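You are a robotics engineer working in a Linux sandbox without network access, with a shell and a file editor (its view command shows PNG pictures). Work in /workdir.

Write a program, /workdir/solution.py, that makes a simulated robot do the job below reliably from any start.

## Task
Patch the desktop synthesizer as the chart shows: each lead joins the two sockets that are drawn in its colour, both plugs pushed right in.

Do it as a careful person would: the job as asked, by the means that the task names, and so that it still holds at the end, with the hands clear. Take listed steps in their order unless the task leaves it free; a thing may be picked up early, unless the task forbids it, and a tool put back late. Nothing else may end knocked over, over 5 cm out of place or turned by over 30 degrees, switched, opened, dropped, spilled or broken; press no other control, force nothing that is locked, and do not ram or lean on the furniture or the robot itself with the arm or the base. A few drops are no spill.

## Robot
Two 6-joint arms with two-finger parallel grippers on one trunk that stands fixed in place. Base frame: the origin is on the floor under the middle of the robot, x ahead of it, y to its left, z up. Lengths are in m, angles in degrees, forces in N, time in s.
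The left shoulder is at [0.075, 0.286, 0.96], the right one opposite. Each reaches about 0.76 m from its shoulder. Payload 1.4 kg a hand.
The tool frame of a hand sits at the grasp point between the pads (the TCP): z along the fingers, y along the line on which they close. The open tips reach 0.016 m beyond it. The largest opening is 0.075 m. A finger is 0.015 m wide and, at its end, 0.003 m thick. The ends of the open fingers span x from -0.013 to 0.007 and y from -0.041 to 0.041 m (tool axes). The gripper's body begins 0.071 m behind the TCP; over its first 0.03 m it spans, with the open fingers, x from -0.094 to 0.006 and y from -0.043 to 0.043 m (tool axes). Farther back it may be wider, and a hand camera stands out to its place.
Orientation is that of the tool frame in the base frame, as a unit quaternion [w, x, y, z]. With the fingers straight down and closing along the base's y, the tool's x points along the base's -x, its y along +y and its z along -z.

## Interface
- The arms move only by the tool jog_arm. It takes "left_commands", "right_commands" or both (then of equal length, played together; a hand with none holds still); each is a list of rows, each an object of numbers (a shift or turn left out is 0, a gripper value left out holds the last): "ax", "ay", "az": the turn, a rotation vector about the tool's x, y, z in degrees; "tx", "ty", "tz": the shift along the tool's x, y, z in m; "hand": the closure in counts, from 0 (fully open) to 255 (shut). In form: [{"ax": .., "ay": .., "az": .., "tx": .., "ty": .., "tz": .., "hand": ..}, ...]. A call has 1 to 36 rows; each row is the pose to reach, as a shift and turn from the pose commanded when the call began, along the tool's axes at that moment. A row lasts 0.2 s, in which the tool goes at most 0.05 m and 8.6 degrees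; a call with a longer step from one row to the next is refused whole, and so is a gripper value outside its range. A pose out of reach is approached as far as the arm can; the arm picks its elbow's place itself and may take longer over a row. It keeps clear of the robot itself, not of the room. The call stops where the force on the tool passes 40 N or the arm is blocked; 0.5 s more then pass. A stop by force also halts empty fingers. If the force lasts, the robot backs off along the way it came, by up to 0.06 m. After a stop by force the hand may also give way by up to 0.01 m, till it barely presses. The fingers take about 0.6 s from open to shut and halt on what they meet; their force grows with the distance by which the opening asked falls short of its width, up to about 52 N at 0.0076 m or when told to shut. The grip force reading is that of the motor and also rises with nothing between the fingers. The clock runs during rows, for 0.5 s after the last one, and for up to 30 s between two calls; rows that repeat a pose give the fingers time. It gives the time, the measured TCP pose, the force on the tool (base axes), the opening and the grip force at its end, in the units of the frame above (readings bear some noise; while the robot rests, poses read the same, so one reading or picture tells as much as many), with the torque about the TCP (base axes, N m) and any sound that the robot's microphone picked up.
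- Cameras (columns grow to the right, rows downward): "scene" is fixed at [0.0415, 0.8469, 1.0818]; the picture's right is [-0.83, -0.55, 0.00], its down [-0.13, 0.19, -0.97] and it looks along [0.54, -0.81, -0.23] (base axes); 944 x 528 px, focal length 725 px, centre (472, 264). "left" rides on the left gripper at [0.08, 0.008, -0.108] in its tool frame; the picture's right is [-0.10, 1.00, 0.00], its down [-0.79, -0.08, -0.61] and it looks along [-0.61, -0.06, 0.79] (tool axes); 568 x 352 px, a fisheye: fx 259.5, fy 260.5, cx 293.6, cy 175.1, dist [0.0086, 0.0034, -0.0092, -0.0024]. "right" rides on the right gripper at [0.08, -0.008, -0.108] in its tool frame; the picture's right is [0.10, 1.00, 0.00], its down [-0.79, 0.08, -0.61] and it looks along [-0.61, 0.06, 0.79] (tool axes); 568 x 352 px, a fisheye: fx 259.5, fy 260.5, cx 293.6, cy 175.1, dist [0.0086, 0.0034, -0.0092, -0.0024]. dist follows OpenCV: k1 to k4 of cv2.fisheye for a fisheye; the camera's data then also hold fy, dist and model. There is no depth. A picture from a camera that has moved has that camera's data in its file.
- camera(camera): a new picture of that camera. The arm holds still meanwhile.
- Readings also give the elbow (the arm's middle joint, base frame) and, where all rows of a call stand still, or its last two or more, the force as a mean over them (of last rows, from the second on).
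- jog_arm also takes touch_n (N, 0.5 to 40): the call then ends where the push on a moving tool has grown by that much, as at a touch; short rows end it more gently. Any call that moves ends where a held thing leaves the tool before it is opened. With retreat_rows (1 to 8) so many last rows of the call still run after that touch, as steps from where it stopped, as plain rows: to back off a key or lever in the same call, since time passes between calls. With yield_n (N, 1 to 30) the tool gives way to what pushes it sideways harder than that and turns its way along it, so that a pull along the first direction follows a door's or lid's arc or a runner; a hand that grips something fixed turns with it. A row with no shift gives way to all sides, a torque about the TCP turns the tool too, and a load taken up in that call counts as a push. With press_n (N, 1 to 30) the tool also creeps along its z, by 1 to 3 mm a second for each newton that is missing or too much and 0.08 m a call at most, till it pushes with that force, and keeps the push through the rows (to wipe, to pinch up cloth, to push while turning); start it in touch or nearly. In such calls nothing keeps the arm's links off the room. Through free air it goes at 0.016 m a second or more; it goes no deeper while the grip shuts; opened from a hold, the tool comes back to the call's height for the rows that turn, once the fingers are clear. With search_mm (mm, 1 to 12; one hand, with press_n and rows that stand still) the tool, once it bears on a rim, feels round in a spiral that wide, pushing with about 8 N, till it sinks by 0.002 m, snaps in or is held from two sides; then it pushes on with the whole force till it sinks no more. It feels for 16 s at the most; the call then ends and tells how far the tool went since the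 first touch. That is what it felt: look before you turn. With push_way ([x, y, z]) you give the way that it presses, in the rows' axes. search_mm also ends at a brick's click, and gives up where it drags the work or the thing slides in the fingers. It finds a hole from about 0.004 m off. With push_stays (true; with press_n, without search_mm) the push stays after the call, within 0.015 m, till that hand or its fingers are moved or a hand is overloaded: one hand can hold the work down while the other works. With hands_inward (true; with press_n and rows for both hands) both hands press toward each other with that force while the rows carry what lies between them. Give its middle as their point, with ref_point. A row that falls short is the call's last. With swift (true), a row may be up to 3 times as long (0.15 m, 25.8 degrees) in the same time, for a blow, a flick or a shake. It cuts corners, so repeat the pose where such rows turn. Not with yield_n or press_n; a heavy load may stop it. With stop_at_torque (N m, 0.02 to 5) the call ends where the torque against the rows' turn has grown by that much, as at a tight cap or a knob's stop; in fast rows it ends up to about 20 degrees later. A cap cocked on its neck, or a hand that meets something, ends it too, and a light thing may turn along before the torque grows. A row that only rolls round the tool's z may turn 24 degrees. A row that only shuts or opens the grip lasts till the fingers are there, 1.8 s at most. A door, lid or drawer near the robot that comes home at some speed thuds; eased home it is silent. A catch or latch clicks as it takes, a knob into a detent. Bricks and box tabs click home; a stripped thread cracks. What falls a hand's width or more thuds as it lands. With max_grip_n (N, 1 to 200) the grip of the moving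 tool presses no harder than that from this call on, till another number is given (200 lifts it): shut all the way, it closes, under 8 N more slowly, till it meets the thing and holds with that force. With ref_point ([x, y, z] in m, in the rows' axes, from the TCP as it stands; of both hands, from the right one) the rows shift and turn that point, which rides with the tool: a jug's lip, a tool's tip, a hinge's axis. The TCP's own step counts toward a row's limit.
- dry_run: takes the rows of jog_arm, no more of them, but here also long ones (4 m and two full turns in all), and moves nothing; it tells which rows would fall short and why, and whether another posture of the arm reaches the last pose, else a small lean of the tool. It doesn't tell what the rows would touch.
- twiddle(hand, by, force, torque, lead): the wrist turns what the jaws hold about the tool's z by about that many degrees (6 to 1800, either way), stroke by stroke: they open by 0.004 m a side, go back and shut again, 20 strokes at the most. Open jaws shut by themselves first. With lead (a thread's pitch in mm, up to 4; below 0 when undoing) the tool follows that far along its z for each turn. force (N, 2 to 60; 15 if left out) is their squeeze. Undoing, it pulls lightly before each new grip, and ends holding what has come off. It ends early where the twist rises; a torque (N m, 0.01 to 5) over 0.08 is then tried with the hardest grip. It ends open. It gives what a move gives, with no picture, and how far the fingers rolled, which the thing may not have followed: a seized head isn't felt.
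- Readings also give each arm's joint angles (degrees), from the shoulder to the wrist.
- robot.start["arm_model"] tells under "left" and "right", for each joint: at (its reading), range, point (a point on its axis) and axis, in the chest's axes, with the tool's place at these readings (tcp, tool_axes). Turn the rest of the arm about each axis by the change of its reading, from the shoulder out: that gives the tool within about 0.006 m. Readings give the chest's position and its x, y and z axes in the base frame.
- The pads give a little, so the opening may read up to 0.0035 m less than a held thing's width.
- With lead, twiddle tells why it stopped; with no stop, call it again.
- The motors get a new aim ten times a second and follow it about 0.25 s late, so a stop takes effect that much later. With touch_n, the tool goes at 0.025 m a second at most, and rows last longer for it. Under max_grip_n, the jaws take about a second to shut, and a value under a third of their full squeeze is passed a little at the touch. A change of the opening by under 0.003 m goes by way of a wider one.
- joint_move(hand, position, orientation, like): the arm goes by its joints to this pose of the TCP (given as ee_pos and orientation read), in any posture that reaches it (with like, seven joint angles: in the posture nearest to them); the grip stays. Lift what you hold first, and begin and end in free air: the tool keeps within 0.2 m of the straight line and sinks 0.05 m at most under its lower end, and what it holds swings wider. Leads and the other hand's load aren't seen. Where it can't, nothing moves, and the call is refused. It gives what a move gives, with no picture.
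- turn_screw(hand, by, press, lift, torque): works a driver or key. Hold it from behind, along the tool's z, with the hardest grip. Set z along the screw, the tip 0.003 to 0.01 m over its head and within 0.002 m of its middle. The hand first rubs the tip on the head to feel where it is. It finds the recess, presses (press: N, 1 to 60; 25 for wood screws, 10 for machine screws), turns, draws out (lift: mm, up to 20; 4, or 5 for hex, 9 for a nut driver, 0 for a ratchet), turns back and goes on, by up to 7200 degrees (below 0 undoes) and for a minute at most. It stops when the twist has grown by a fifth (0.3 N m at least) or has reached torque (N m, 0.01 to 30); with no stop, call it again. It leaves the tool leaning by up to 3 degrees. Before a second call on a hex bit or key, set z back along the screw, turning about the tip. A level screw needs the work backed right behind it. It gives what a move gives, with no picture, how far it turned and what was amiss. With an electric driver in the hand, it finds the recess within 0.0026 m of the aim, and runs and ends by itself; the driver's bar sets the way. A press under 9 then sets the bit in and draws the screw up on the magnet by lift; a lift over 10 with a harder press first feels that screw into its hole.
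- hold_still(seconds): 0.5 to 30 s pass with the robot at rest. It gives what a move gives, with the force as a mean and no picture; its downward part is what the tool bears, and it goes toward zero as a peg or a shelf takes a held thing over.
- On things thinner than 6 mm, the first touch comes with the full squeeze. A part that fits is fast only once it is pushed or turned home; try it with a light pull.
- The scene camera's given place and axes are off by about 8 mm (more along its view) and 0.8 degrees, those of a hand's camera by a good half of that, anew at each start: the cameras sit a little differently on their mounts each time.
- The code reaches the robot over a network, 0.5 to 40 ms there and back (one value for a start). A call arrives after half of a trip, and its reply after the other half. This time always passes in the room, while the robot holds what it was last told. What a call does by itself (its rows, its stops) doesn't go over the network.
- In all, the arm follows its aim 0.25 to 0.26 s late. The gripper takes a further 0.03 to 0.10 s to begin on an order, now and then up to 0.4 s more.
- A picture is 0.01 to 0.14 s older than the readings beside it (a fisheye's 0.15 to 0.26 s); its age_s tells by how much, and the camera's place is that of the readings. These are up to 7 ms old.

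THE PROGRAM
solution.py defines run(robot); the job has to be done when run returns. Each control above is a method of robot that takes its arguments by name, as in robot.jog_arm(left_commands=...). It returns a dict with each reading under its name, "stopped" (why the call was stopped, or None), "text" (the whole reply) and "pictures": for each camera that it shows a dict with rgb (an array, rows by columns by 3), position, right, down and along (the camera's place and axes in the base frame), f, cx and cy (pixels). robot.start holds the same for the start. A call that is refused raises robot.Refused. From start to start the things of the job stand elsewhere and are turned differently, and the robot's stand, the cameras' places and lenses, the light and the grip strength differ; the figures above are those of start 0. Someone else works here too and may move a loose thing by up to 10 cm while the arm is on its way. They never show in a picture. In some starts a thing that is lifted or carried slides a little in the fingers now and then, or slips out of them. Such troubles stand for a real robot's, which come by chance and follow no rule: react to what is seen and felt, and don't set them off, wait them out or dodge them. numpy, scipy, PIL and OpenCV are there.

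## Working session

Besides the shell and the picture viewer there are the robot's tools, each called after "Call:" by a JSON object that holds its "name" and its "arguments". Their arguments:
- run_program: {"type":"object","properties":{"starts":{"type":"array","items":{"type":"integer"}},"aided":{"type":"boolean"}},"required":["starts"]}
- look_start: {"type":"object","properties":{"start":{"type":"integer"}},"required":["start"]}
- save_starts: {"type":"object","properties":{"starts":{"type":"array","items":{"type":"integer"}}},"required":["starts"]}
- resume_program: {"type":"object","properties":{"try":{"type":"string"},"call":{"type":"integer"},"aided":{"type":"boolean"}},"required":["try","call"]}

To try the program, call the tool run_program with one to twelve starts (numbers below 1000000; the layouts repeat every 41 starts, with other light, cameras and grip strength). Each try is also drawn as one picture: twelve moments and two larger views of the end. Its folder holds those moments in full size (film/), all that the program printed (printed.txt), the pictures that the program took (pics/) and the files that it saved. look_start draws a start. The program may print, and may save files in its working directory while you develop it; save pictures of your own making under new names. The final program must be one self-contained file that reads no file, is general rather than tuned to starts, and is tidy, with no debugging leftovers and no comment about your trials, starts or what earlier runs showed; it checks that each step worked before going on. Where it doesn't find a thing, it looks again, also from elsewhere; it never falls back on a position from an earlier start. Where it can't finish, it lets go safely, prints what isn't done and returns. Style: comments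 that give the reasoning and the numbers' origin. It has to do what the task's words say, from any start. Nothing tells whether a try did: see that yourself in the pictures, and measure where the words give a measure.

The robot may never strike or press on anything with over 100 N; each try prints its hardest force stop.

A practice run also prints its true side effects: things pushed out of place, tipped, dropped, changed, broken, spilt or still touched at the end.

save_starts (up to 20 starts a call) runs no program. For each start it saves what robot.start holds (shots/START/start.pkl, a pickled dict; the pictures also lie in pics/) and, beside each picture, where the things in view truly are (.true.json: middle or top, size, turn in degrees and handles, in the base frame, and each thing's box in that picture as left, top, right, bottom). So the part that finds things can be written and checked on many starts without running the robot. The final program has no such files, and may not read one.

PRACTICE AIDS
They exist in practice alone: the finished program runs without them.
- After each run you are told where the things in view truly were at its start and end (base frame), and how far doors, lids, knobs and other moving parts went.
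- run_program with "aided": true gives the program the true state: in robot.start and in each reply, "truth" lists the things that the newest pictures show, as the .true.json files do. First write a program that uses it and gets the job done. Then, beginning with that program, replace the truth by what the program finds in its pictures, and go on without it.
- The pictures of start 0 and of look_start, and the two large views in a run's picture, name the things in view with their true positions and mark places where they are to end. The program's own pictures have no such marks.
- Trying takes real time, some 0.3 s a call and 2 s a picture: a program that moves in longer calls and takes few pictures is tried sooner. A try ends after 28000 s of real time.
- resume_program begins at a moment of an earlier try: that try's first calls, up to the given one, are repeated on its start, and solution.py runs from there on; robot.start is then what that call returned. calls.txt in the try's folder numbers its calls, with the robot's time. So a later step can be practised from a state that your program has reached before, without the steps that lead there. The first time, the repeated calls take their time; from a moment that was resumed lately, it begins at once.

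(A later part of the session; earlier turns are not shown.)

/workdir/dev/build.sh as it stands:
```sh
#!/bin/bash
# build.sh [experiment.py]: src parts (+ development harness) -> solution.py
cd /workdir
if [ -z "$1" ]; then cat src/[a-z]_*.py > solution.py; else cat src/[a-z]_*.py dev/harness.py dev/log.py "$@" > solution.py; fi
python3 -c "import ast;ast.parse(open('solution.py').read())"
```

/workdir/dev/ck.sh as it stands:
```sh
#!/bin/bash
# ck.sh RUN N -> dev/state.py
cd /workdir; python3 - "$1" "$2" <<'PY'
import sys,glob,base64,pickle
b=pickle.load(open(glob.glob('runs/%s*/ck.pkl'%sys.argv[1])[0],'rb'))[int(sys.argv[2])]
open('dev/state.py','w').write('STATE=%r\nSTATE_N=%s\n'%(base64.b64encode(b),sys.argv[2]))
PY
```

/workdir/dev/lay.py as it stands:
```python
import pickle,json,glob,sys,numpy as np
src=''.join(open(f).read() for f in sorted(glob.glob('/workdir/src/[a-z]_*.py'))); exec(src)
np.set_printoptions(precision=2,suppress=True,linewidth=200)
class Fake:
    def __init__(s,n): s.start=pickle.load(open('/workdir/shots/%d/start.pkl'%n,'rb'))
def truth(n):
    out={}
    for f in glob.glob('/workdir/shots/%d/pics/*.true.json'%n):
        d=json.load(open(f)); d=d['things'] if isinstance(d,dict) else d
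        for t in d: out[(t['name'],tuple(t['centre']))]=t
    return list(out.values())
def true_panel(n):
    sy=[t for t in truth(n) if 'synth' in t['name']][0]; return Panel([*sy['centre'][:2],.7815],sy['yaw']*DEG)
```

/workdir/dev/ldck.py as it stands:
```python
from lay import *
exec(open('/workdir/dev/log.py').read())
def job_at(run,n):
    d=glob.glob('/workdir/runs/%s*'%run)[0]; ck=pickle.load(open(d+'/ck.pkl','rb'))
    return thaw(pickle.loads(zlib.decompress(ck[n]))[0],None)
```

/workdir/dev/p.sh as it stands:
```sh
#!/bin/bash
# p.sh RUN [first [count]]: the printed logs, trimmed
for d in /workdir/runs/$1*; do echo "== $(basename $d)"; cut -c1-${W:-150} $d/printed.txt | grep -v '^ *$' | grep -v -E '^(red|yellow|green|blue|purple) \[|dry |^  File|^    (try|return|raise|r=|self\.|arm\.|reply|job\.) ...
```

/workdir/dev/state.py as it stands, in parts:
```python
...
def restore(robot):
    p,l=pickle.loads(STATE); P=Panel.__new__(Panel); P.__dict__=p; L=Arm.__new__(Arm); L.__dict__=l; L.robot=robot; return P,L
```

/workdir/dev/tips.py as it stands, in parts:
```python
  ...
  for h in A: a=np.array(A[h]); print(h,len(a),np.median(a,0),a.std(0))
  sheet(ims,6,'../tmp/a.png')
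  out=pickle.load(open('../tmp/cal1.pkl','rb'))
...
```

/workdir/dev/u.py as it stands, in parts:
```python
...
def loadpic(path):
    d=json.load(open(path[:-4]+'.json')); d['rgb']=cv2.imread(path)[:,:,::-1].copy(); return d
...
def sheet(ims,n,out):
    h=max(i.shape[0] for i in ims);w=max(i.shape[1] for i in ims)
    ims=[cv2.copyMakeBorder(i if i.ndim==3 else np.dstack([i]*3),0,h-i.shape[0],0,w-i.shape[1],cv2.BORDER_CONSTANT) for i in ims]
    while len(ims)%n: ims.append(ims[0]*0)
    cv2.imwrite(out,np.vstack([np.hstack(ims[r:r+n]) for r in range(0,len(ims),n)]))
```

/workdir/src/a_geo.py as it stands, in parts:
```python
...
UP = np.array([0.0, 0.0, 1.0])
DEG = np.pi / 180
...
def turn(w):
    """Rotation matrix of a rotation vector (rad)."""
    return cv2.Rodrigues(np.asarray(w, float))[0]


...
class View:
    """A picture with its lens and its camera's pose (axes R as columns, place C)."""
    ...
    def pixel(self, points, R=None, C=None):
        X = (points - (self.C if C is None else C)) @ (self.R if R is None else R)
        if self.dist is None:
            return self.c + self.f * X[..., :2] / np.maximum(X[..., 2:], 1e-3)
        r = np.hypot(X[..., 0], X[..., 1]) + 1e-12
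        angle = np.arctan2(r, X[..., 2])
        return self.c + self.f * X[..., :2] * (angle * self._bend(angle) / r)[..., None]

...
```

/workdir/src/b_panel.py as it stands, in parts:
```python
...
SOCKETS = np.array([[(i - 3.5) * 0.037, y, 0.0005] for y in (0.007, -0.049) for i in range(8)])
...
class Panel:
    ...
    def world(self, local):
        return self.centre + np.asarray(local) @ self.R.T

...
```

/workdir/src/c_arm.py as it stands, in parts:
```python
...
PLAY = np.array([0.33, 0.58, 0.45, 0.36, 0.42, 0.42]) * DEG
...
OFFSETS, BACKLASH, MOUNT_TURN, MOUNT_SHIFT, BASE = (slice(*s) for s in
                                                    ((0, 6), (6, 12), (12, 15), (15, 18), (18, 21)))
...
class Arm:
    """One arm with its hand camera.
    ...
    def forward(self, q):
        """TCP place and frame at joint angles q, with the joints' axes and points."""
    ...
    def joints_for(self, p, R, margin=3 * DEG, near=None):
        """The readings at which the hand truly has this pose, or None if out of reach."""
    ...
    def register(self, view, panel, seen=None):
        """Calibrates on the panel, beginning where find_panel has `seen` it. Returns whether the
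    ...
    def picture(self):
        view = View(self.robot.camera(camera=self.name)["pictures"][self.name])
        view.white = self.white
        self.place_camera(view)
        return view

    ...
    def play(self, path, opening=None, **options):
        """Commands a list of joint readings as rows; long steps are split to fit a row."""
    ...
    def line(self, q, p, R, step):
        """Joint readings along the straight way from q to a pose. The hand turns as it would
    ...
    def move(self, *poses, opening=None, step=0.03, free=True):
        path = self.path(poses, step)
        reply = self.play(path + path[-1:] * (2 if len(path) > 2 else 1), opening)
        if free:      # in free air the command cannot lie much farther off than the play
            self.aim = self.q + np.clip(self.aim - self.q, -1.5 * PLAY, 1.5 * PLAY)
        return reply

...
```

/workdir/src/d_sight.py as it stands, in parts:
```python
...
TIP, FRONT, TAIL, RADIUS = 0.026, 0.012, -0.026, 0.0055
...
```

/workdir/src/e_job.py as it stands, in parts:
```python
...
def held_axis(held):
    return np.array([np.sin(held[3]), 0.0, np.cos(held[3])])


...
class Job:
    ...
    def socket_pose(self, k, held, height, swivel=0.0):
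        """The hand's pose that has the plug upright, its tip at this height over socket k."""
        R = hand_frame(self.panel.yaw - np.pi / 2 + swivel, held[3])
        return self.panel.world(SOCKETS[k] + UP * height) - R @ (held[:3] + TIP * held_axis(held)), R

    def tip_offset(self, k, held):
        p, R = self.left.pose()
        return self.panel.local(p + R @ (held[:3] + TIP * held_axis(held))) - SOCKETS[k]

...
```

Call:
{"name": "run_program", "arguments": {"starts": [4,5], "aided": true}}

```text
start 4: the program ran to its end; ended at 140 s after 107 calls; force stops 0; side effects: none; picture: runs/031_start4/film.png
truly, at the start (base frame, m): red patch lead middle [0.564, -0.066, 0.743]; red patch plug middle [0.387, -0.076, 0.745], turned -82.0 degrees; red patch plug middle [0.742, -0.055, 0.745], turned 98.0 degrees; blue patch lead middle [0.595, -0.186, 0.743]; blue patch plug middle [0.417, -0.185, 0.745], turned -85.0 degrees; blue patch plug middle [0.773, -0.185, 0.745], turned 94.0 degrees; green patch lead middle [0.586, -0.114, 0.743]; green patch plug middle [0.409, -0.137, 0.745], turned -78.0 degrees; green patch plug middle [0.762, -0.091, 0.745], turned 101.0 degrees; yellow patch lead middle [0.586, -0.227, 0.743]; yellow patch plug middle [0.408, -0.23, 0.745], turned -85.0 degrees; yellow patch plug middle [0.764, -0.225, 0.745], turned 95.0 degrees; purple patch lead middle [0.595, -0.263, 0.743]; purple patch plug middle [0.417, -0.26, 0.745], turned -86.0 degrees; purple patch plug middle [0.773, -0.267, 0.745], turned 93.0 degrees; desktop synthesizer middle [0.558, 0.303, 0.767], turned -101.0 degrees
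truly, at the end (base frame, m): red patch lead middle [0.564, -0.066, 0.743]; red patch plug middle [0.387, -0.076, 0.745], turned -82.0 degrees; red patch plug middle [0.742, -0.055, 0.745], turned 98.0 degrees; blue patch lead middle [0.595, -0.186, 0.743]; blue patch plug middle [0.417, -0.185, 0.745], turned -85.0 degrees; blue patch plug middle [0.773, -0.185, 0.745], turned 94.0 degrees; green patch lead middle [0.586, -0.114, 0.743]; green patch plug middle [0.409, -0.137, 0.745], turned -78.0 degrees; green patch plug middle [0.762, -0.091, 0.745], turned 101.0 degrees; yellow patch lead middle [0.586, -0.227, 0.743]; yellow patch plug middle [0.408, -0.23, 0.745], turned -85.0 degrees; yellow patch plug middle [0.764, -0.225, 0.745], turned 95.0 degrees; purple patch lead middle [0.595, -0.263, 0.743]; purple patch plug middle [0.417, -0.26, 0.745], turned -86.0 degrees; purple patch plug middle [0.773, -0.267, 0.745], turned 93.0 degrees; desktop synthesizer middle [0.558, 0.303, 0.767], turned -101.0 degrees

start 5: the program ran to its end; ended at 129 s after 103 calls; force stops 0; side effects: none; picture: runs/031_start5/film.png
truly, at the start (base frame, m): red patch lead middle [0.449, -0.035, 0.743]; red patch plug middle [0.279, -0.086, 0.745], turned -69.0 degrees; red patch plug middle [0.62, 0.016, 0.745], turned 111.0 degrees; blue patch lead middle [0.414, -0.142, 0.743]; blue patch plug middle [0.238, -0.171, 0.745], turned -76.0 degrees; blue patch plug middle [0.589, -0.112, 0.745], turned 103.0 degrees; green patch lead middle [0.445, -0.21, 0.743]; green patch plug middle [0.267, -0.21, 0.745], turned -84.0 degrees; green patch plug middle [0.623, -0.21, 0.745], turned 94.0 degrees; yellow patch lead middle [0.445, -0.235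, 0.743]; yellow patch plug middle [0.267, -0.235, 0.745], turned -84.0 degrees; yellow patch plug middle [0.623, -0.235, 0.745], turned 95.0 degrees; purple patch lead middle [0.445, -0.26, 0.743]; purple patch plug middle [0.267, -0.26, 0.745], turned -84.0 degrees; purple patch plug middle [0.623, -0.26, 0.745], turned 95.0 degrees; desktop synthesizer middle [0.427, 0.277, 0.767], turned -109.0 degrees
truly, at the end (base frame, m): red patch lead middle [0.449, -0.035, 0.743]; red patch plug middle [0.279, -0.086, 0.745], turned -69.0 degrees; red patch plug middle [0.62, 0.016, 0.745], turned 111.0 degrees; blue patch lead middle [0.414, -0.142, 0.743]; blue patch plug middle [0.238, -0.171, 0.745], turned -76.0 degrees; blue patch plug middle [0.589, -0.112, 0.745], turned 103.0 degrees; green patch lead middle [0.445, -0.21, 0.743]; green patch plug middle [0.267, -0.21, 0.745], turned -84.0 degrees; green patch plug middle [0.623, -0.21, 0.745], turned 94.0 degrees; yellow patch lead middle [0.445, -0.235, 0.743]; yellow patch plug middle [0.267, -0.235, 0.745], turned -84.0 degrees; yellow patch plug middle [0.623, -0.235, 0.745], turned 95.0 degrees; purple patch lead middle [0.445, -0.26, 0.743]; purple patch plug middle [0.267, -0.26, 0.745], turned -84.0 degrees; purple patch plug middle [0.623, -0.26, 0.745], turned 95.0 degrees; desktop synthesizer middle [0.427, 0.277, 0.767], turned -109.0 degrees
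```

```bash
cd /workdir/dev && cat > an5.py <<'E'
from lay import *
import matplotlib; matplotlib.use('Agg'); import matplotlib.pyplot as plt
fig,ax=plt.subplots(4,6,figsize=(14,8))
for r,d in enumerate(sorted(glob.glob('../runs/031*'))):
    D=pickle.load(open(d+'/d.pkl','rb')); A=Arm(Fake(int(d.split('start')[1])),'left')
    for i,(a,b) in enumerate(zip(D,D[1:])):
        if b['kind']=='start': continue
        p,R,axes,pts=A.forward(b['q']); J=np.vstack([np.cross(axes,p-pts).T,axes.T]); tau=J.T@np.r_[b['F'],b['M']]
        c='r' if b['kind']=='dither' else 'b' if i<21 else 'g'
        for j in range(6):
            ax[2*r,j].plot((b['q']-a['q'])[j]/DEG,(b['aim']-b['q'])[j]/DEG,c+'.'); ax[2*r+1,j].plot((b['aim']-b['q'])[j]/DEG,tau[j],c+'.')
    e=np.array([(b['post'][0]-b['pre'][0])*1e3 for b in D if b['kind']=='step']); print('unexplained step',e.std(0))
    e=np.array([(b['post'][0]-b['pre'][0])*1e3 for b in D if b['kind']=='dither']); print('unexplained dither',e.round(1).tolist())
    print('dither tcp err',[((A.forward(b['q'])[0]-A.forward(b['aim'])[0])*1e3).round(1).tolist() for b in D if b['kind']=='dither'])
plt.tight_layout(); plt.savefig('../tmp/a.png',dpi=90)
E
python3 an5.py
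```

```text
Traceback (most recent call last):
  File "/workdir/dev/an5.py", line 2, in <module>
    import matplotlib; matplotlib.use('Agg'); import matplotlib.pyplot as plt
    ^^^^^^^^^^^^^^^^^
ModuleNotFoundError: No module named 'matplotlib'
```

```bash
cd /workdir/dev && cat >> u.py <<'E'
def plots(cells,ncol,out,w=230,h=190):
    """cells: list of (title,[(x,y,bgr),...])"""
    ims=[]
    for title,pts in cells:
        im=np.full((h,w,3),255,np.uint8); P=np.array([p[:2] for p in pts],float); lo=np.minimum(P.min(0),0); hi=np.maximum(P.max(0),0); d=(hi-lo)*.06+1e-9; lo-=d; hi+=d
        f=lambda x,y:(int((x-lo[0])/(hi[0]-lo[0])*w),int(h-(y-lo[1])/(hi[1]-lo[1])*(h-14)))
        cv2.line(im,f(lo[0],0),f(hi[0],0),(200,200,200)); cv2.line(im,f(0,lo[1]),f(0,hi[1]),(200,200,200))
        for x,y,c in pts: cv2.circle(im,f(x,y),2,c,-1)
        cv2.putText(im,'%s x%.1f..%.1f y%.2f..%.2f'%(title,lo[0],hi[0],lo[1],hi[1]),(2,11),0,.36,(0,0,0),1); cv2.rectangle(im,(0,0),(w-1,h-1),(0,0,0)); ims.append(im)
    sheet(ims,ncol,out)
E
cat > an5.py <<'E'
from lay import *
from u import plots
cells=[]
for r,d in enumerate(sorted(glob.glob('../runs/031*'))):
    D=pickle.load(open(d+'/d.pkl','rb')); A=Arm(Fake(int(d.split('start')[1])),'left')
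    C=[('lag%d'%j,[]) for j in range(6)]+[('tau%d'%j,[]) for j in range(6)]
    for i,(a,b) in enumerate(zip(D,D[1:])):
        if b['kind']=='start': continue
        p,R,axes,pts=A.forward(b['q']); J=np.vstack([np.cross(axes,p-pts).T,axes.T]); tau=J.T@np.r_[b['F'],b['M']]
        c=(0,0,255) if b['kind']=='dither' else (255,0,0) if i<21 else (0,160,0)
        for j in range(6):
            C[j][1].append(((b['q']-a['q'])[j]/DEG,(b['aim']-b['q'])[j]/DEG,c)); C[6+j][1].append(((b['aim']-b['q'])[j]/DEG,tau[j],c))
    cells+=C
    e=np.array([(b['post'][0]-b['pre'][0])*1e3 for b in D if b['kind']=='step']); print('unexplained step',e.std(0))
    e=np.array([(b['post'][0]-b['pre'][0])*1e3 for b in D if b['kind']=='dither']); print('unexplained dither',e.round(1).tolist())
    print('dither tcp err',[((A.forward(b['q'])[0]-A.forward(b['aim'])[0])*1e3).round(1).tolist() for b in D if b['kind']=='dither'])
plots(cells,6,'../tmp/a.png')
E
python3 an5.py
```

```text
unexplained step [0.28 1.38 0.34]
unexplained dither [[0.1, -0.9, -0.0], [-0.3, -0.4, -0.2], [0.1, 0.5, -0.0], [-0.1, -0.9, -0.1], [-0.2, 1.4, -0.2], [-0.1, 0.2, 0.0], [-0.1, -0.9, -0.0], [-0.1, 0.5, -0.3], [-0.2, -0.5, 0.0], [0.0, -0.2, 0.2], [-0.3, -0.6, -0.5], [0.3, 0.9, 0.3]]
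dither tcp err [[-0.2, 0.2, 0.8], [0.8, 0.2, -1.1], [0.0, -0.1, -2.4], [0.3, -0.5, -1.9], [-1.4, 0.4, -3.3], [-1.8, -0.3, -3.8], [-1.5, 1.3, -1.6], [-2.8, 0.7, -3.0], [-2.3, 1.5, -2.0], [0.7, 0.2, -1.5], [1.4, 1.4, -1.5], [0.2, 0.8, 0.3]]
unexplained step [0.28 1.15 0.28]
unexplained dither [[-0.4, 0.8, 0.1], [0.0, -1.1, 0.2], [-0.2, 0.5, -0.2], [0.0, -0.3, -0.1], [-0.2, 0.9, -0.0], [-0.0, -0.4, -0.3], [-0.0, 0.1, -0.2], [-0.4, -1.0, -0.0], [0.2, 0.7, -0.2], [-0.2, -0.9, 0.1], [0.2, 1.2, -0.1], [-0.2, -0.5, 0.1]]
dither tcp err [[-1.2, -0.5, -1.7], [-0.0, -0.5, -0.3], [1.9, -0.2, 0.9], [1.2, 0.5, -0.9], [1.4, 0.3, -0.3], [-0.4, 1.2, -1.1], [0.6, 1.8, -0.3], [0.0, 0.1, -1.6], [0.7, -0.1, -1.2], [0.3, 0.2, -1.5], [-0.3, 1.0, -1.2], [-0.5, 0.2, -0.4]]
```

View /workdir/tmp/a.png

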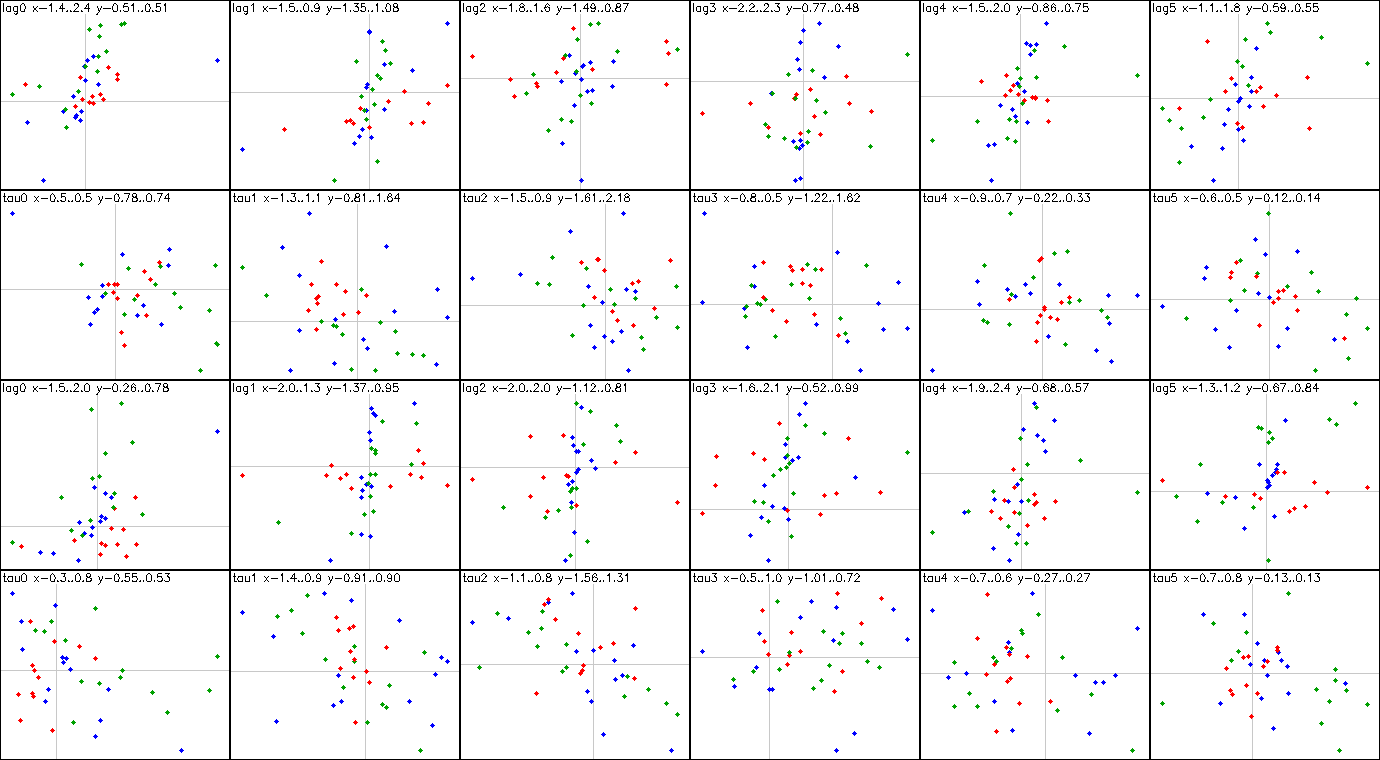

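```bash
cd /workdir && dev/ck.sh 030_start4 54 && cat > dev/e6.py <<'E'
def experiment(robot):
    job=restore(robot); arm=job.left; rng=np.random.default_rng(1); D=[]; k=1
    held=np.array([-.0072,-.0004,.0186,29.5*DEG])
    def rec(kind):
        v=arm.picture(); ok=arm.register(v,job.panel); t=job.tip_offset(k,held)*1e3
        D.append(dict(kind=kind,aim=arm.aim.copy(),q=arm.q.copy(),F=np.array(robot.last['left_force']),M=np.array(robot.last['left_moment']),post=arm.pose(),tip=t)); return t
    def pose(o): p,R=job.socket_pose(k,held,0); return p+job.panel.R@o,R
    arm.move(pose(np.array([0,0,.02]))); rec('start')
    for i in range(26):
        o=np.r_[rng.uniform(-.003,.003,2),0]
        arm.move(pose(o+UP*.008),step=.01); arm.move(pose(o+UP*.004),step=.01); a=rec('hover')
        arm.move(pose(o-UP*.008),step=.004,free=False); b=rec('down')
        print(i,'goal',(o[:2]*1e3).round(1),'hover',a.round(1),'down',b.round(1),arm.force)
    o=np.array([.012,0,0]); arm.move(pose(o+UP*.01),step=.01); arm.move(pose(o-UP*.003),step=.004,free=False); rec('p0')
    p,R,axes,pts=arm.forward(arm.q); tip=p+R@(held[:3]+TIP*held_axis(held)); J=np.cross(axes,tip-pts); a0=arm.aim.copy(); q0=arm.q.copy()
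    K=np.array([80,80,80,10,10,10.])
    for F in (4,8,12,16,20,12,4):
        arm.play([a0+J@(-UP*F)/K]*3); t=rec('press'); print(F,'tip',t.round(1),'F',arm.force,'dq',((arm.q-q0)/DEG).round(1),'cmd',((arm.aim-a0)/DEG).round(1),'lean %.1f'%(np.arcsin(-arm.pose()[1][2,0])/DEG))
    pickle.dump(D,open('d.pkl','wb'))
E
dev/build.sh dev/state.py dev/e6.py
```

```text
(no output)
```

Call:
{"name": "resume_program", "arguments": {"try": "030_start4", "call": 54, "aided": true}}

```text
start 4: the program ran to its end; ended at 207 s after 149 calls; force stops 0; side effects: pat red a is still touched; picture: runs/032_start4/film.png
truly, at the start (base frame, m): red patch lead middle [0.564, -0.066, 0.743]; red patch plug middle [0.387, -0.076, 0.745], turned -82.0 degrees; red patch plug middle [0.742, -0.055, 0.745], turned 98.0 degrees; blue patch lead middle [0.595, -0.186, 0.743]; blue patch plug middle [0.417, -0.185, 0.745], turned -85.0 degrees; blue patch plug middle [0.773, -0.185, 0.745], turned 94.0 degrees; green patch lead middle [0.586, -0.114, 0.743]; green patch plug middle [0.409, -0.137, 0.745], turned -78.0 degrees; green patch plug middle [0.762, -0.091, 0.745], turned 101.0 degrees; yellow patch lead middle [0.586, -0.227, 0.743]; yellow patch plug middle [0.408, -0.23, 0.745], turned -85.0 degrees; yellow patch plug middle [0.764, -0.225, 0.745], turned 95.0 degrees; purple patch lead middle [0.595, -0.263, 0.743]; purple patch plug middle [0.417, -0.26, 0.745], turned -86.0 degrees; purple patch plug middle [0.773, -0.267, 0.745], turned 93.0 degrees; desktop synthesizer middle [0.558, 0.303, 0.767], turned -101.0 degrees
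truly, at the end (base frame, m): red patch lead middle [0.568, 0.403, 0.803]; red patch plug middle [0.579, 0.381, 0.808], turned -12.0 degrees; red patch plug middle [0.435, 0.443, 0.753], turned -132.0 degrees; blue patch lead middle [0.595, -0.186, 0.743]; blue patch plug middle [0.417, -0.185, 0.745], turned -85.0 degrees; blue patch plug middle [0.773, -0.185, 0.745], turned 94.0 degrees; green patch lead middle [0.586, -0.114, 0.743]; green patch plug middle [0.409, -0.137, 0.745], turned -78.0 degrees; green patch plug middle [0.762, -0.091, 0.745], turned 101.0 degrees; yellow patch lead middle [0.586, -0.227, 0.743]; yellow patch plug middle [0.408, -0.23, 0.745], turned -85.0 degrees; yellow patch plug middle [0.764, -0.225, 0.745], turned 95.0 degrees; purple patch lead middle [0.595, -0.263, 0.743]; purple patch plug middle [0.417, -0.26, 0.745], turned -86.0 degrees; purple patch plug middle [0.773, -0.267, 0.745], turned 93.0 degrees; desktop synthesizer middle [0.558, 0.303, 0.767], turned -101.0 degrees
```

```bash
cd /workdir && dev/p.sh 032
```

```text
== 032_start4
0 goal [0.1 2.7] hover [-3.1  1.4  3.8] down [-3.   1.4 -0.2] [-2.2 -0.2  4.8]
1 goal [-2.1  2.7] hover [-5.1  6.6  9.9] down [-5.8  8.2 -0.1] [ 0.5 -0.1  3.5]
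2 goal [-1.1 -0.5] hover [-1.5 -1.8  3.5] down [-2.  -0.6 -0.4] [-0.6 -0.3  2.4]
3 goal [ 2.  -0.5] hover [ 1.9 -2.8  3.1] down [ 0.1  1.  -0.4] [0.7 1.2 3.7]
4 goal [ 0.3 -2.8] hover [ 1.5 -2.5  2.9] down [0.1 0.6 0.3] [0.9 0.1 1.2]
5 goal [1.5 0.2] hover [-0.5  2.1  8.2] down [-1.4  4.5  2.9] [0.2 0.4 0.7]
6 goal [-1.   1.7] hover [-2.8  3.4 10.7] down [-3.6  4.9 -0. ] [ 0.4 -0.6  2.1]
7 goal [-1.2 -0.3] hover [-2.9  3.7  7.5] down [-2.8  3.2  0.4] [-0.4 -1.   1.9]
8 goal [-2.2 -0.6] hover [-4.4  1.   8.5] down [-4.6  1.7  0.1] [-0.3  0.7  1.5]
9 goal [-1.8 -1.4] hover [-2.2 -0.9  3.8] down [-3.5  2.  -0.1] [1.3 0.3 2. ]
10 goal [ 1.5 -1.3] hover [-1.6 -1.9  5.5] down [-0.9  0.4  1.9] [0.2 1.4 1.6]
11 goal [-0.1  2.9] hover [ 0.5  4.2 10.9] down [ 1.8  1.  -0.4] [-1.1 -0.1  4.6]
12 goal [2.8 1.3] hover [ 2.9 -1.3  0.3] down [ 2.9 -1.2 -0.4] [1.3 0.  5.7]
13 goal [ 0.2 -1.3] hover [ 0.4 -1.8  3. ] down [-2.   3.4 -0.1] [0.3 0.  3.1]
14 goal [-2.   2.8] hover [-3.4  4.8  7.1] down [-4.3  6.8 -0. ] [-0.3  0.7  2.7]
15 goal [ 0.1 -2.3] hover [-1.7  2.  10.1] down [-1.8  2.2 -0.1] [-3.8 -0.3  1.9]
16 goal [0.7 1.7] hover [-0.3  3.4  6.9] down [-1.2  5.5  0. ] [ 1.2 -0.4  1.8]
17 goal [0.7 2.5] hover [-0.7  2.8  4.5] down [-1.8  5.7 -0. ] [ 0.3 -0.4  1.5]
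18 goal [-2.8  0.2] hover [-3.8  1.5  5.7] down [-4.4  2.9 -0.1] [-3.1 -0.3  2.6]
19 goal [-0.2 -2.6] hover [-0.9 -2.6  5.9] down [-0.8 -2.1 -1.3] [-0.4  0.3  1.4]
20 goal [0.8 2.1] hover [-1.7  3.2  8.8] down [-2.3  5.  -0. ] [-0.4 -0.8  2. ]
21 goal [ 0.6 -1.4] hover [-0.8  0.9  7.1] down [-0.7  0.8 -0.2] [0.4 0.  2.3]
22 goal [2.  0.1] hover [-0.5  2.8 11.9] down [-1.4  5.  -0.1] [0.4 1.  3.5]
23 goal [0.1 1.5] hover [-0.5  3.3  6.9] down [-1.1  5.1 -0. ] [ 1.8 -0.3  1.8]
24 goal [-2.1  1.9] hover [-1.   3.8  5.9] down [-1.9  5.9 -0.1] [1.3 0.2 2.9]
25 goal [1.1 1.7] hover [-0.3  1.5  3.3] down [-1.9  5.1 -0.1] [ 0.  -0.2  2.2]
4 tip [12.4 -1.4 -0.1] F [-4.2 -0.9  6. ] dq [-0.   0.5 -0.2  0.5  0.1 -0.1] cmd [0.  1.5 0.9 2.  0.3 0. ] lean 29.6
8 tip [12.4 -1.4 -0.3] F [-1.2 -1.2  8.3] dq [-0.1  0.5 -0.   0.4  0.1 -0.1] cmd [0.  2.9 1.8 3.9 0.6 0. ] lean 29.6
12 tip [12.4 -1.4 -0.3] F [-1.6 -0.2 12.6] dq [-0.1  0.6 -0.1  0.7 -0.1 -0.3] cmd [0.  4.4 2.8 5.9 0.9 0. ] lean 29.6
16 tip [12.5 -1.4 -0.4] F [ 0.2  0.2 16.2] dq [-0.1  0.7 -0.   0.9 -0.2 -0.3] cmd [0.  5.8 3.7 7.8 1.2 0. ] lean 29.6
20 tip [12.5 -1.5 -0.4] F [-0.7  0.3 19.1] dq [-0.   0.7  0.2  1.  -0.1 -0.2] cmd [0.  7.3 4.6 9.8 1.5 0. ] lean 29.6
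12 tip [12.4 -1.3 -0.4] F [-3.9 -0.2 13. ] dq [-0.2  0.7 -0.1  0.7 -0.4 -0.4] cmd [0.  4.4 2.8 5.9 0.9 0. ] lean 29.8
4 tip [12.5 -1.2 -0.2] F [ 1.1 -0.5  6.4] dq [-0.1  0.7 -0.4  0.7 -0.5 -0.4] cmd [0.  1.5 0.9 2.  0.3 0. ] lean 29.8
calls 203
```

```bash
cd /workdir/dev && cat > an6.py <<'E'
from ldck import *
from u import loadpic,sheet
import os
job=job_at('030_start4',54); arm=job.left
d=glob.glob('../runs/032*')[0]; D=pickle.load(open(d+'/d.pkl','rb'))
fs=sorted(glob.glob(d+'/pics/*left.png'))[-len(D):]
held=np.array([-.0072,-.0004,.0186,29.5*DEG]); ims=[]
for i in (0,3,6,8,26,39,40,54):
    v=View(loadpic(fs[i])); p,R=D[i]['post']; v.R=R@turn(arm.x[MOUNT_TURN])@arm.mount[0]; v.C=p+R@(arm.mount[1]+arm.x[MOUNT_SHIFT])
    x0,y0,k=262,98,7; im=cv2.resize(v.rgb[y0:y0+56,x0:x0+48,::-1],None,fx=k,fy=k,interpolation=cv2.INTER_CUBIC); im=(255*(im/255.)**.7).astype(np.uint8)
    for P,c in ((p+R@(held[:3]+(TIP-.00175)*held_axis(held)),(0,255,0)),(job.panel.world(SOCKETS[1]),(255,255,0)),(p+R@(held[:3]+FRONT*held_axis(held)),(255,0,0))):
        cv2.circle(im,tuple(((v.pixel(P)-[x0,y0]+.5)*k).astype(int)),2,c,-1)
    cv2.putText(im,str(D[i]['tip'].round(1)),(2,14),0,.55,(0,255,255),1); ims.append(im)
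sheet(ims,4,'../tmp/a.png')
E
python3 an6.py
```

```text
(no output)
```

View /workdir/tmp/a.png

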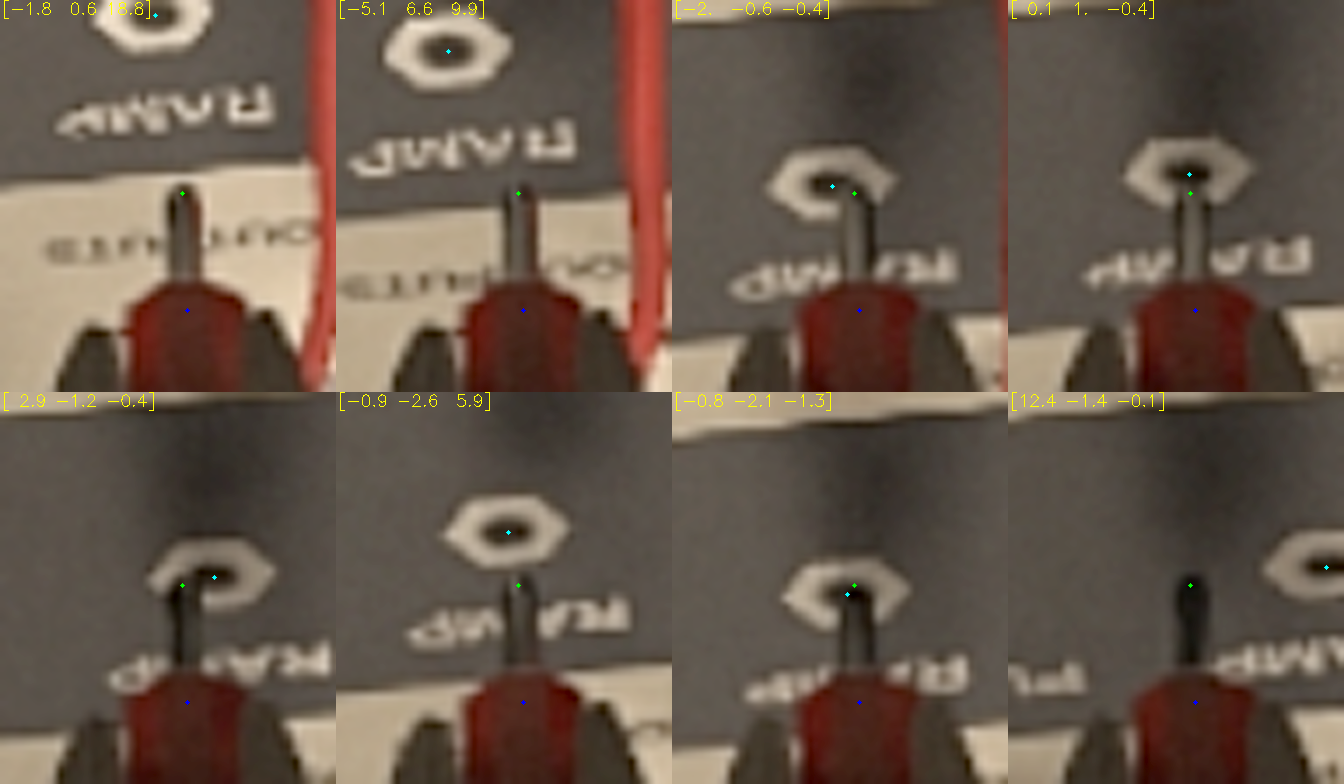

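```bash
cd /workdir && cat > dev/e7.py <<'E'
def experiment(robot):
    job=restore(robot); arm=job.left; rng=np.random.default_rng(1); D=[]; k=1
    held=np.array([-.0078,-.0004,.0182,29*DEG]); K=np.array([80,80,80,10,10,10.])
    def rec():
        v=arm.picture(); ok=arm.register(v,job.panel); return job.tip_offset(k,held)
    def pose(o): p,R=job.socket_pose(k,held,0); return p+job.panel.R@o,R
    arm.move(pose(np.array([0,0,.02]))); rec()
    for trial in range(4):
        target=np.r_[rng.uniform(-.003,.003,2),.004]
        g=arm.joints_for(*pose(target),0,arm.q)
        p,R,axes,pts=arm.forward(g); tip=p+R@(held[:3]+TIP*held_axis(held)); J=np.vstack([np.cross(axes,tip-pts).T,axes.T])
        down=np.linalg.solve(J,np.r_[-UP,0,0,0]); s=np.where(down<0,-1,1); s[4]=-s[0]*np.sign(J[:3,0]@J[:3,4])
        if trial==0: print('down per 10mm',(down*.01/DEG).round(2),'tip of backoff',(J[:3]@(-s*PLAY*3)*1e3).round(1))
        c=g+s*PLAY
        for i in range(5):
            lift=-down*.012
            rows=[c+lift,c+lift-s*PLAY*4,c+lift-s*PLAY*4,c+lift-s*PLAY*2,c+lift,c+lift*.66,c+lift*.33,c,c]
            arm.play(rows); o=rec(); e=target-o
            print(trial,i,'err',(-e*1e3).round(1),'lag',((arm.aim-arm.q)*s/DEG).round(2))
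            if i!=1: c=c+np.linalg.solve(J,np.r_[job.panel.R@e,0,0,0])
E
dev/build.sh dev/state.py dev/e7.py
```

```text
(no output)
```

Call:
{"name": "resume_program", "arguments": {"try": "030_start4", "call": 54, "aided": true}}

```text
start 4: the program ran to its end; ended at 146 s after 42 calls; force stops 0; side effects: pat red a is still touched; picture: runs/033_start4/film.png
truly, at the start (base frame, m): red patch lead middle [0.564, -0.066, 0.743]; red patch plug middle [0.387, -0.076, 0.745], turned -82.0 degrees; red patch plug middle [0.742, -0.055, 0.745], turned 98.0 degrees; blue patch lead middle [0.595, -0.186, 0.743]; blue patch plug middle [0.417, -0.185, 0.745], turned -85.0 degrees; blue patch plug middle [0.773, -0.185, 0.745], turned 94.0 degrees; green patch lead middle [0.586, -0.114, 0.743]; green patch plug middle [0.409, -0.137, 0.745], turned -78.0 degrees; green patch plug middle [0.762, -0.091, 0.745], turned 101.0 degrees; yellow patch lead middle [0.586, -0.227, 0.743]; yellow patch plug middle [0.408, -0.23, 0.745], turned -85.0 degrees; yellow patch plug middle [0.764, -0.225, 0.745], turned 95.0 degrees; purple patch lead middle [0.595, -0.263, 0.743]; purple patch plug middle [0.417, -0.26, 0.745], turned -86.0 degrees; purple patch plug middle [0.773, -0.267, 0.745], turned 93.0 degrees; desktop synthesizer middle [0.558, 0.303, 0.767], turned -101.0 degrees
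truly, at the end (base frame, m): red patch lead middle [0.569, 0.407, 0.804]; red patch plug middle [0.581, 0.392, 0.809], turned -12.0 degrees; red patch plug middle [0.435, 0.443, 0.753], turned -136.0 degrees; blue patch lead middle [0.595, -0.186, 0.743]; blue patch plug middle [0.417, -0.185, 0.745], turned -85.0 degrees; blue patch plug middle [0.773, -0.185, 0.745], turned 94.0 degrees; green patch lead middle [0.586, -0.114, 0.743]; green patch plug middle [0.409, -0.137, 0.745], turned -78.0 degrees; green patch plug middle [0.762, -0.091, 0.745], turned 101.0 degrees; yellow patch lead middle [0.586, -0.227, 0.743]; yellow patch plug middle [0.408, -0.23, 0.745], turned -85.0 degrees; yellow patch plug middle [0.764, -0.225, 0.745], turned 95.0 degrees; purple patch lead middle [0.595, -0.263, 0.743]; purple patch plug middle [0.417, -0.26, 0.745], turned -86.0 degrees; purple patch plug middle [0.773, -0.267, 0.745], turned 93.0 degrees; desktop synthesizer middle [0.558, 0.303, 0.767], turned -101.0 degrees
```

```bash
cd /workdir && dev/p.sh 033
```

```text
== 033_start4
down per 10mm [-0.    0.81  0.93 -1.74  0.   -0.  ] tip of backoff [ 9.2 -3.9 21.2]
0 0 err [-0.6 -3.7 -4.8] lag [ 0.06  0.62 -0.57 -0.37  0.27  0.32]
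0 1 err [ 0.9 -1.6  0.4] lag [ 0.09  1.06 -1.34 -0.71  0.31  0.46]
0 2 err [0.8 0.4 1.6] lag [ 0.11  0.79 -0.56 -0.31  0.23  0.74]
0 3 err [-0.9 -1.4 -0.8] lag [ 0.04  0.66 -0.38  0.12  0.3   0.17]
0 4 err [ 1.   0.9 -1.2] lag [ 0.11  0.55 -0.57 -0.31  0.21  0.38]
1 0 err [-0.4 -4.4 -3.5] lag [ 0.03  0.89 -0.84 -0.33  0.15  0.37]
1 1 err [ 0.8  1.1 -1.7] lag [ 0.15  0.5  -0.45 -0.23  0.21  0.36]
1 2 err [-0.2  0.5 -1.7] lag [ 0.04  0.64 -0.76 -0.5   0.16  0.38]
1 3 err [0.1 0.  1.3] lag [ 0.06  0.53 -0.22  0.16  0.25  0.49]
1 4 err [ 1.1 -2.   0.1] lag [ 0.07  1.23 -1.46 -0.5   0.25  0.62]
2 0 err [-1.4 -3.7 -3.6] lag [0.5  0.26 0.33 0.56 0.77 0.29]
2 1 err [ 0.5  0.7 -0.5] lag [0.38 0.24 0.21 0.28 0.64 0.19]
2 2 err [ 0.8 -0.6 -0.2] lag [ 0.29  0.64 -0.44 -0.04  0.38  0.15]
2 3 err [-1.2 -0.3  0.4] lag [ 0.49  0.59 -0.25  0.14  0.56  0.2 ]
2 4 err [ 1.9  0.9 -1.2] lag [ 0.25  0.48 -0.38 -0.12  0.48  0.09]
3 0 err [ 1.8 -2.7 -3.3] lag [ 0.05  0.71 -0.45 -0.07  0.19  0.31]
3 1 err [-1.2 -0.6 -1.1] lag [-0.1   0.72 -0.65 -0.24  0.15  0.28]
3 2 err [ 0.9  1.  -1.2] lag [ 0.16  0.61 -0.58 -0.41  0.21  0.42]
3 3 err [-1.1 -1.1 -0.1] lag [ 0.03  0.39 -0.04  0.3   0.16  0.4 ]
3 4 err [-0.3 -0.8 -1.8] lag [-0.01  0.63 -1.06 -0.73  0.16  0.25]
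calls 96
```

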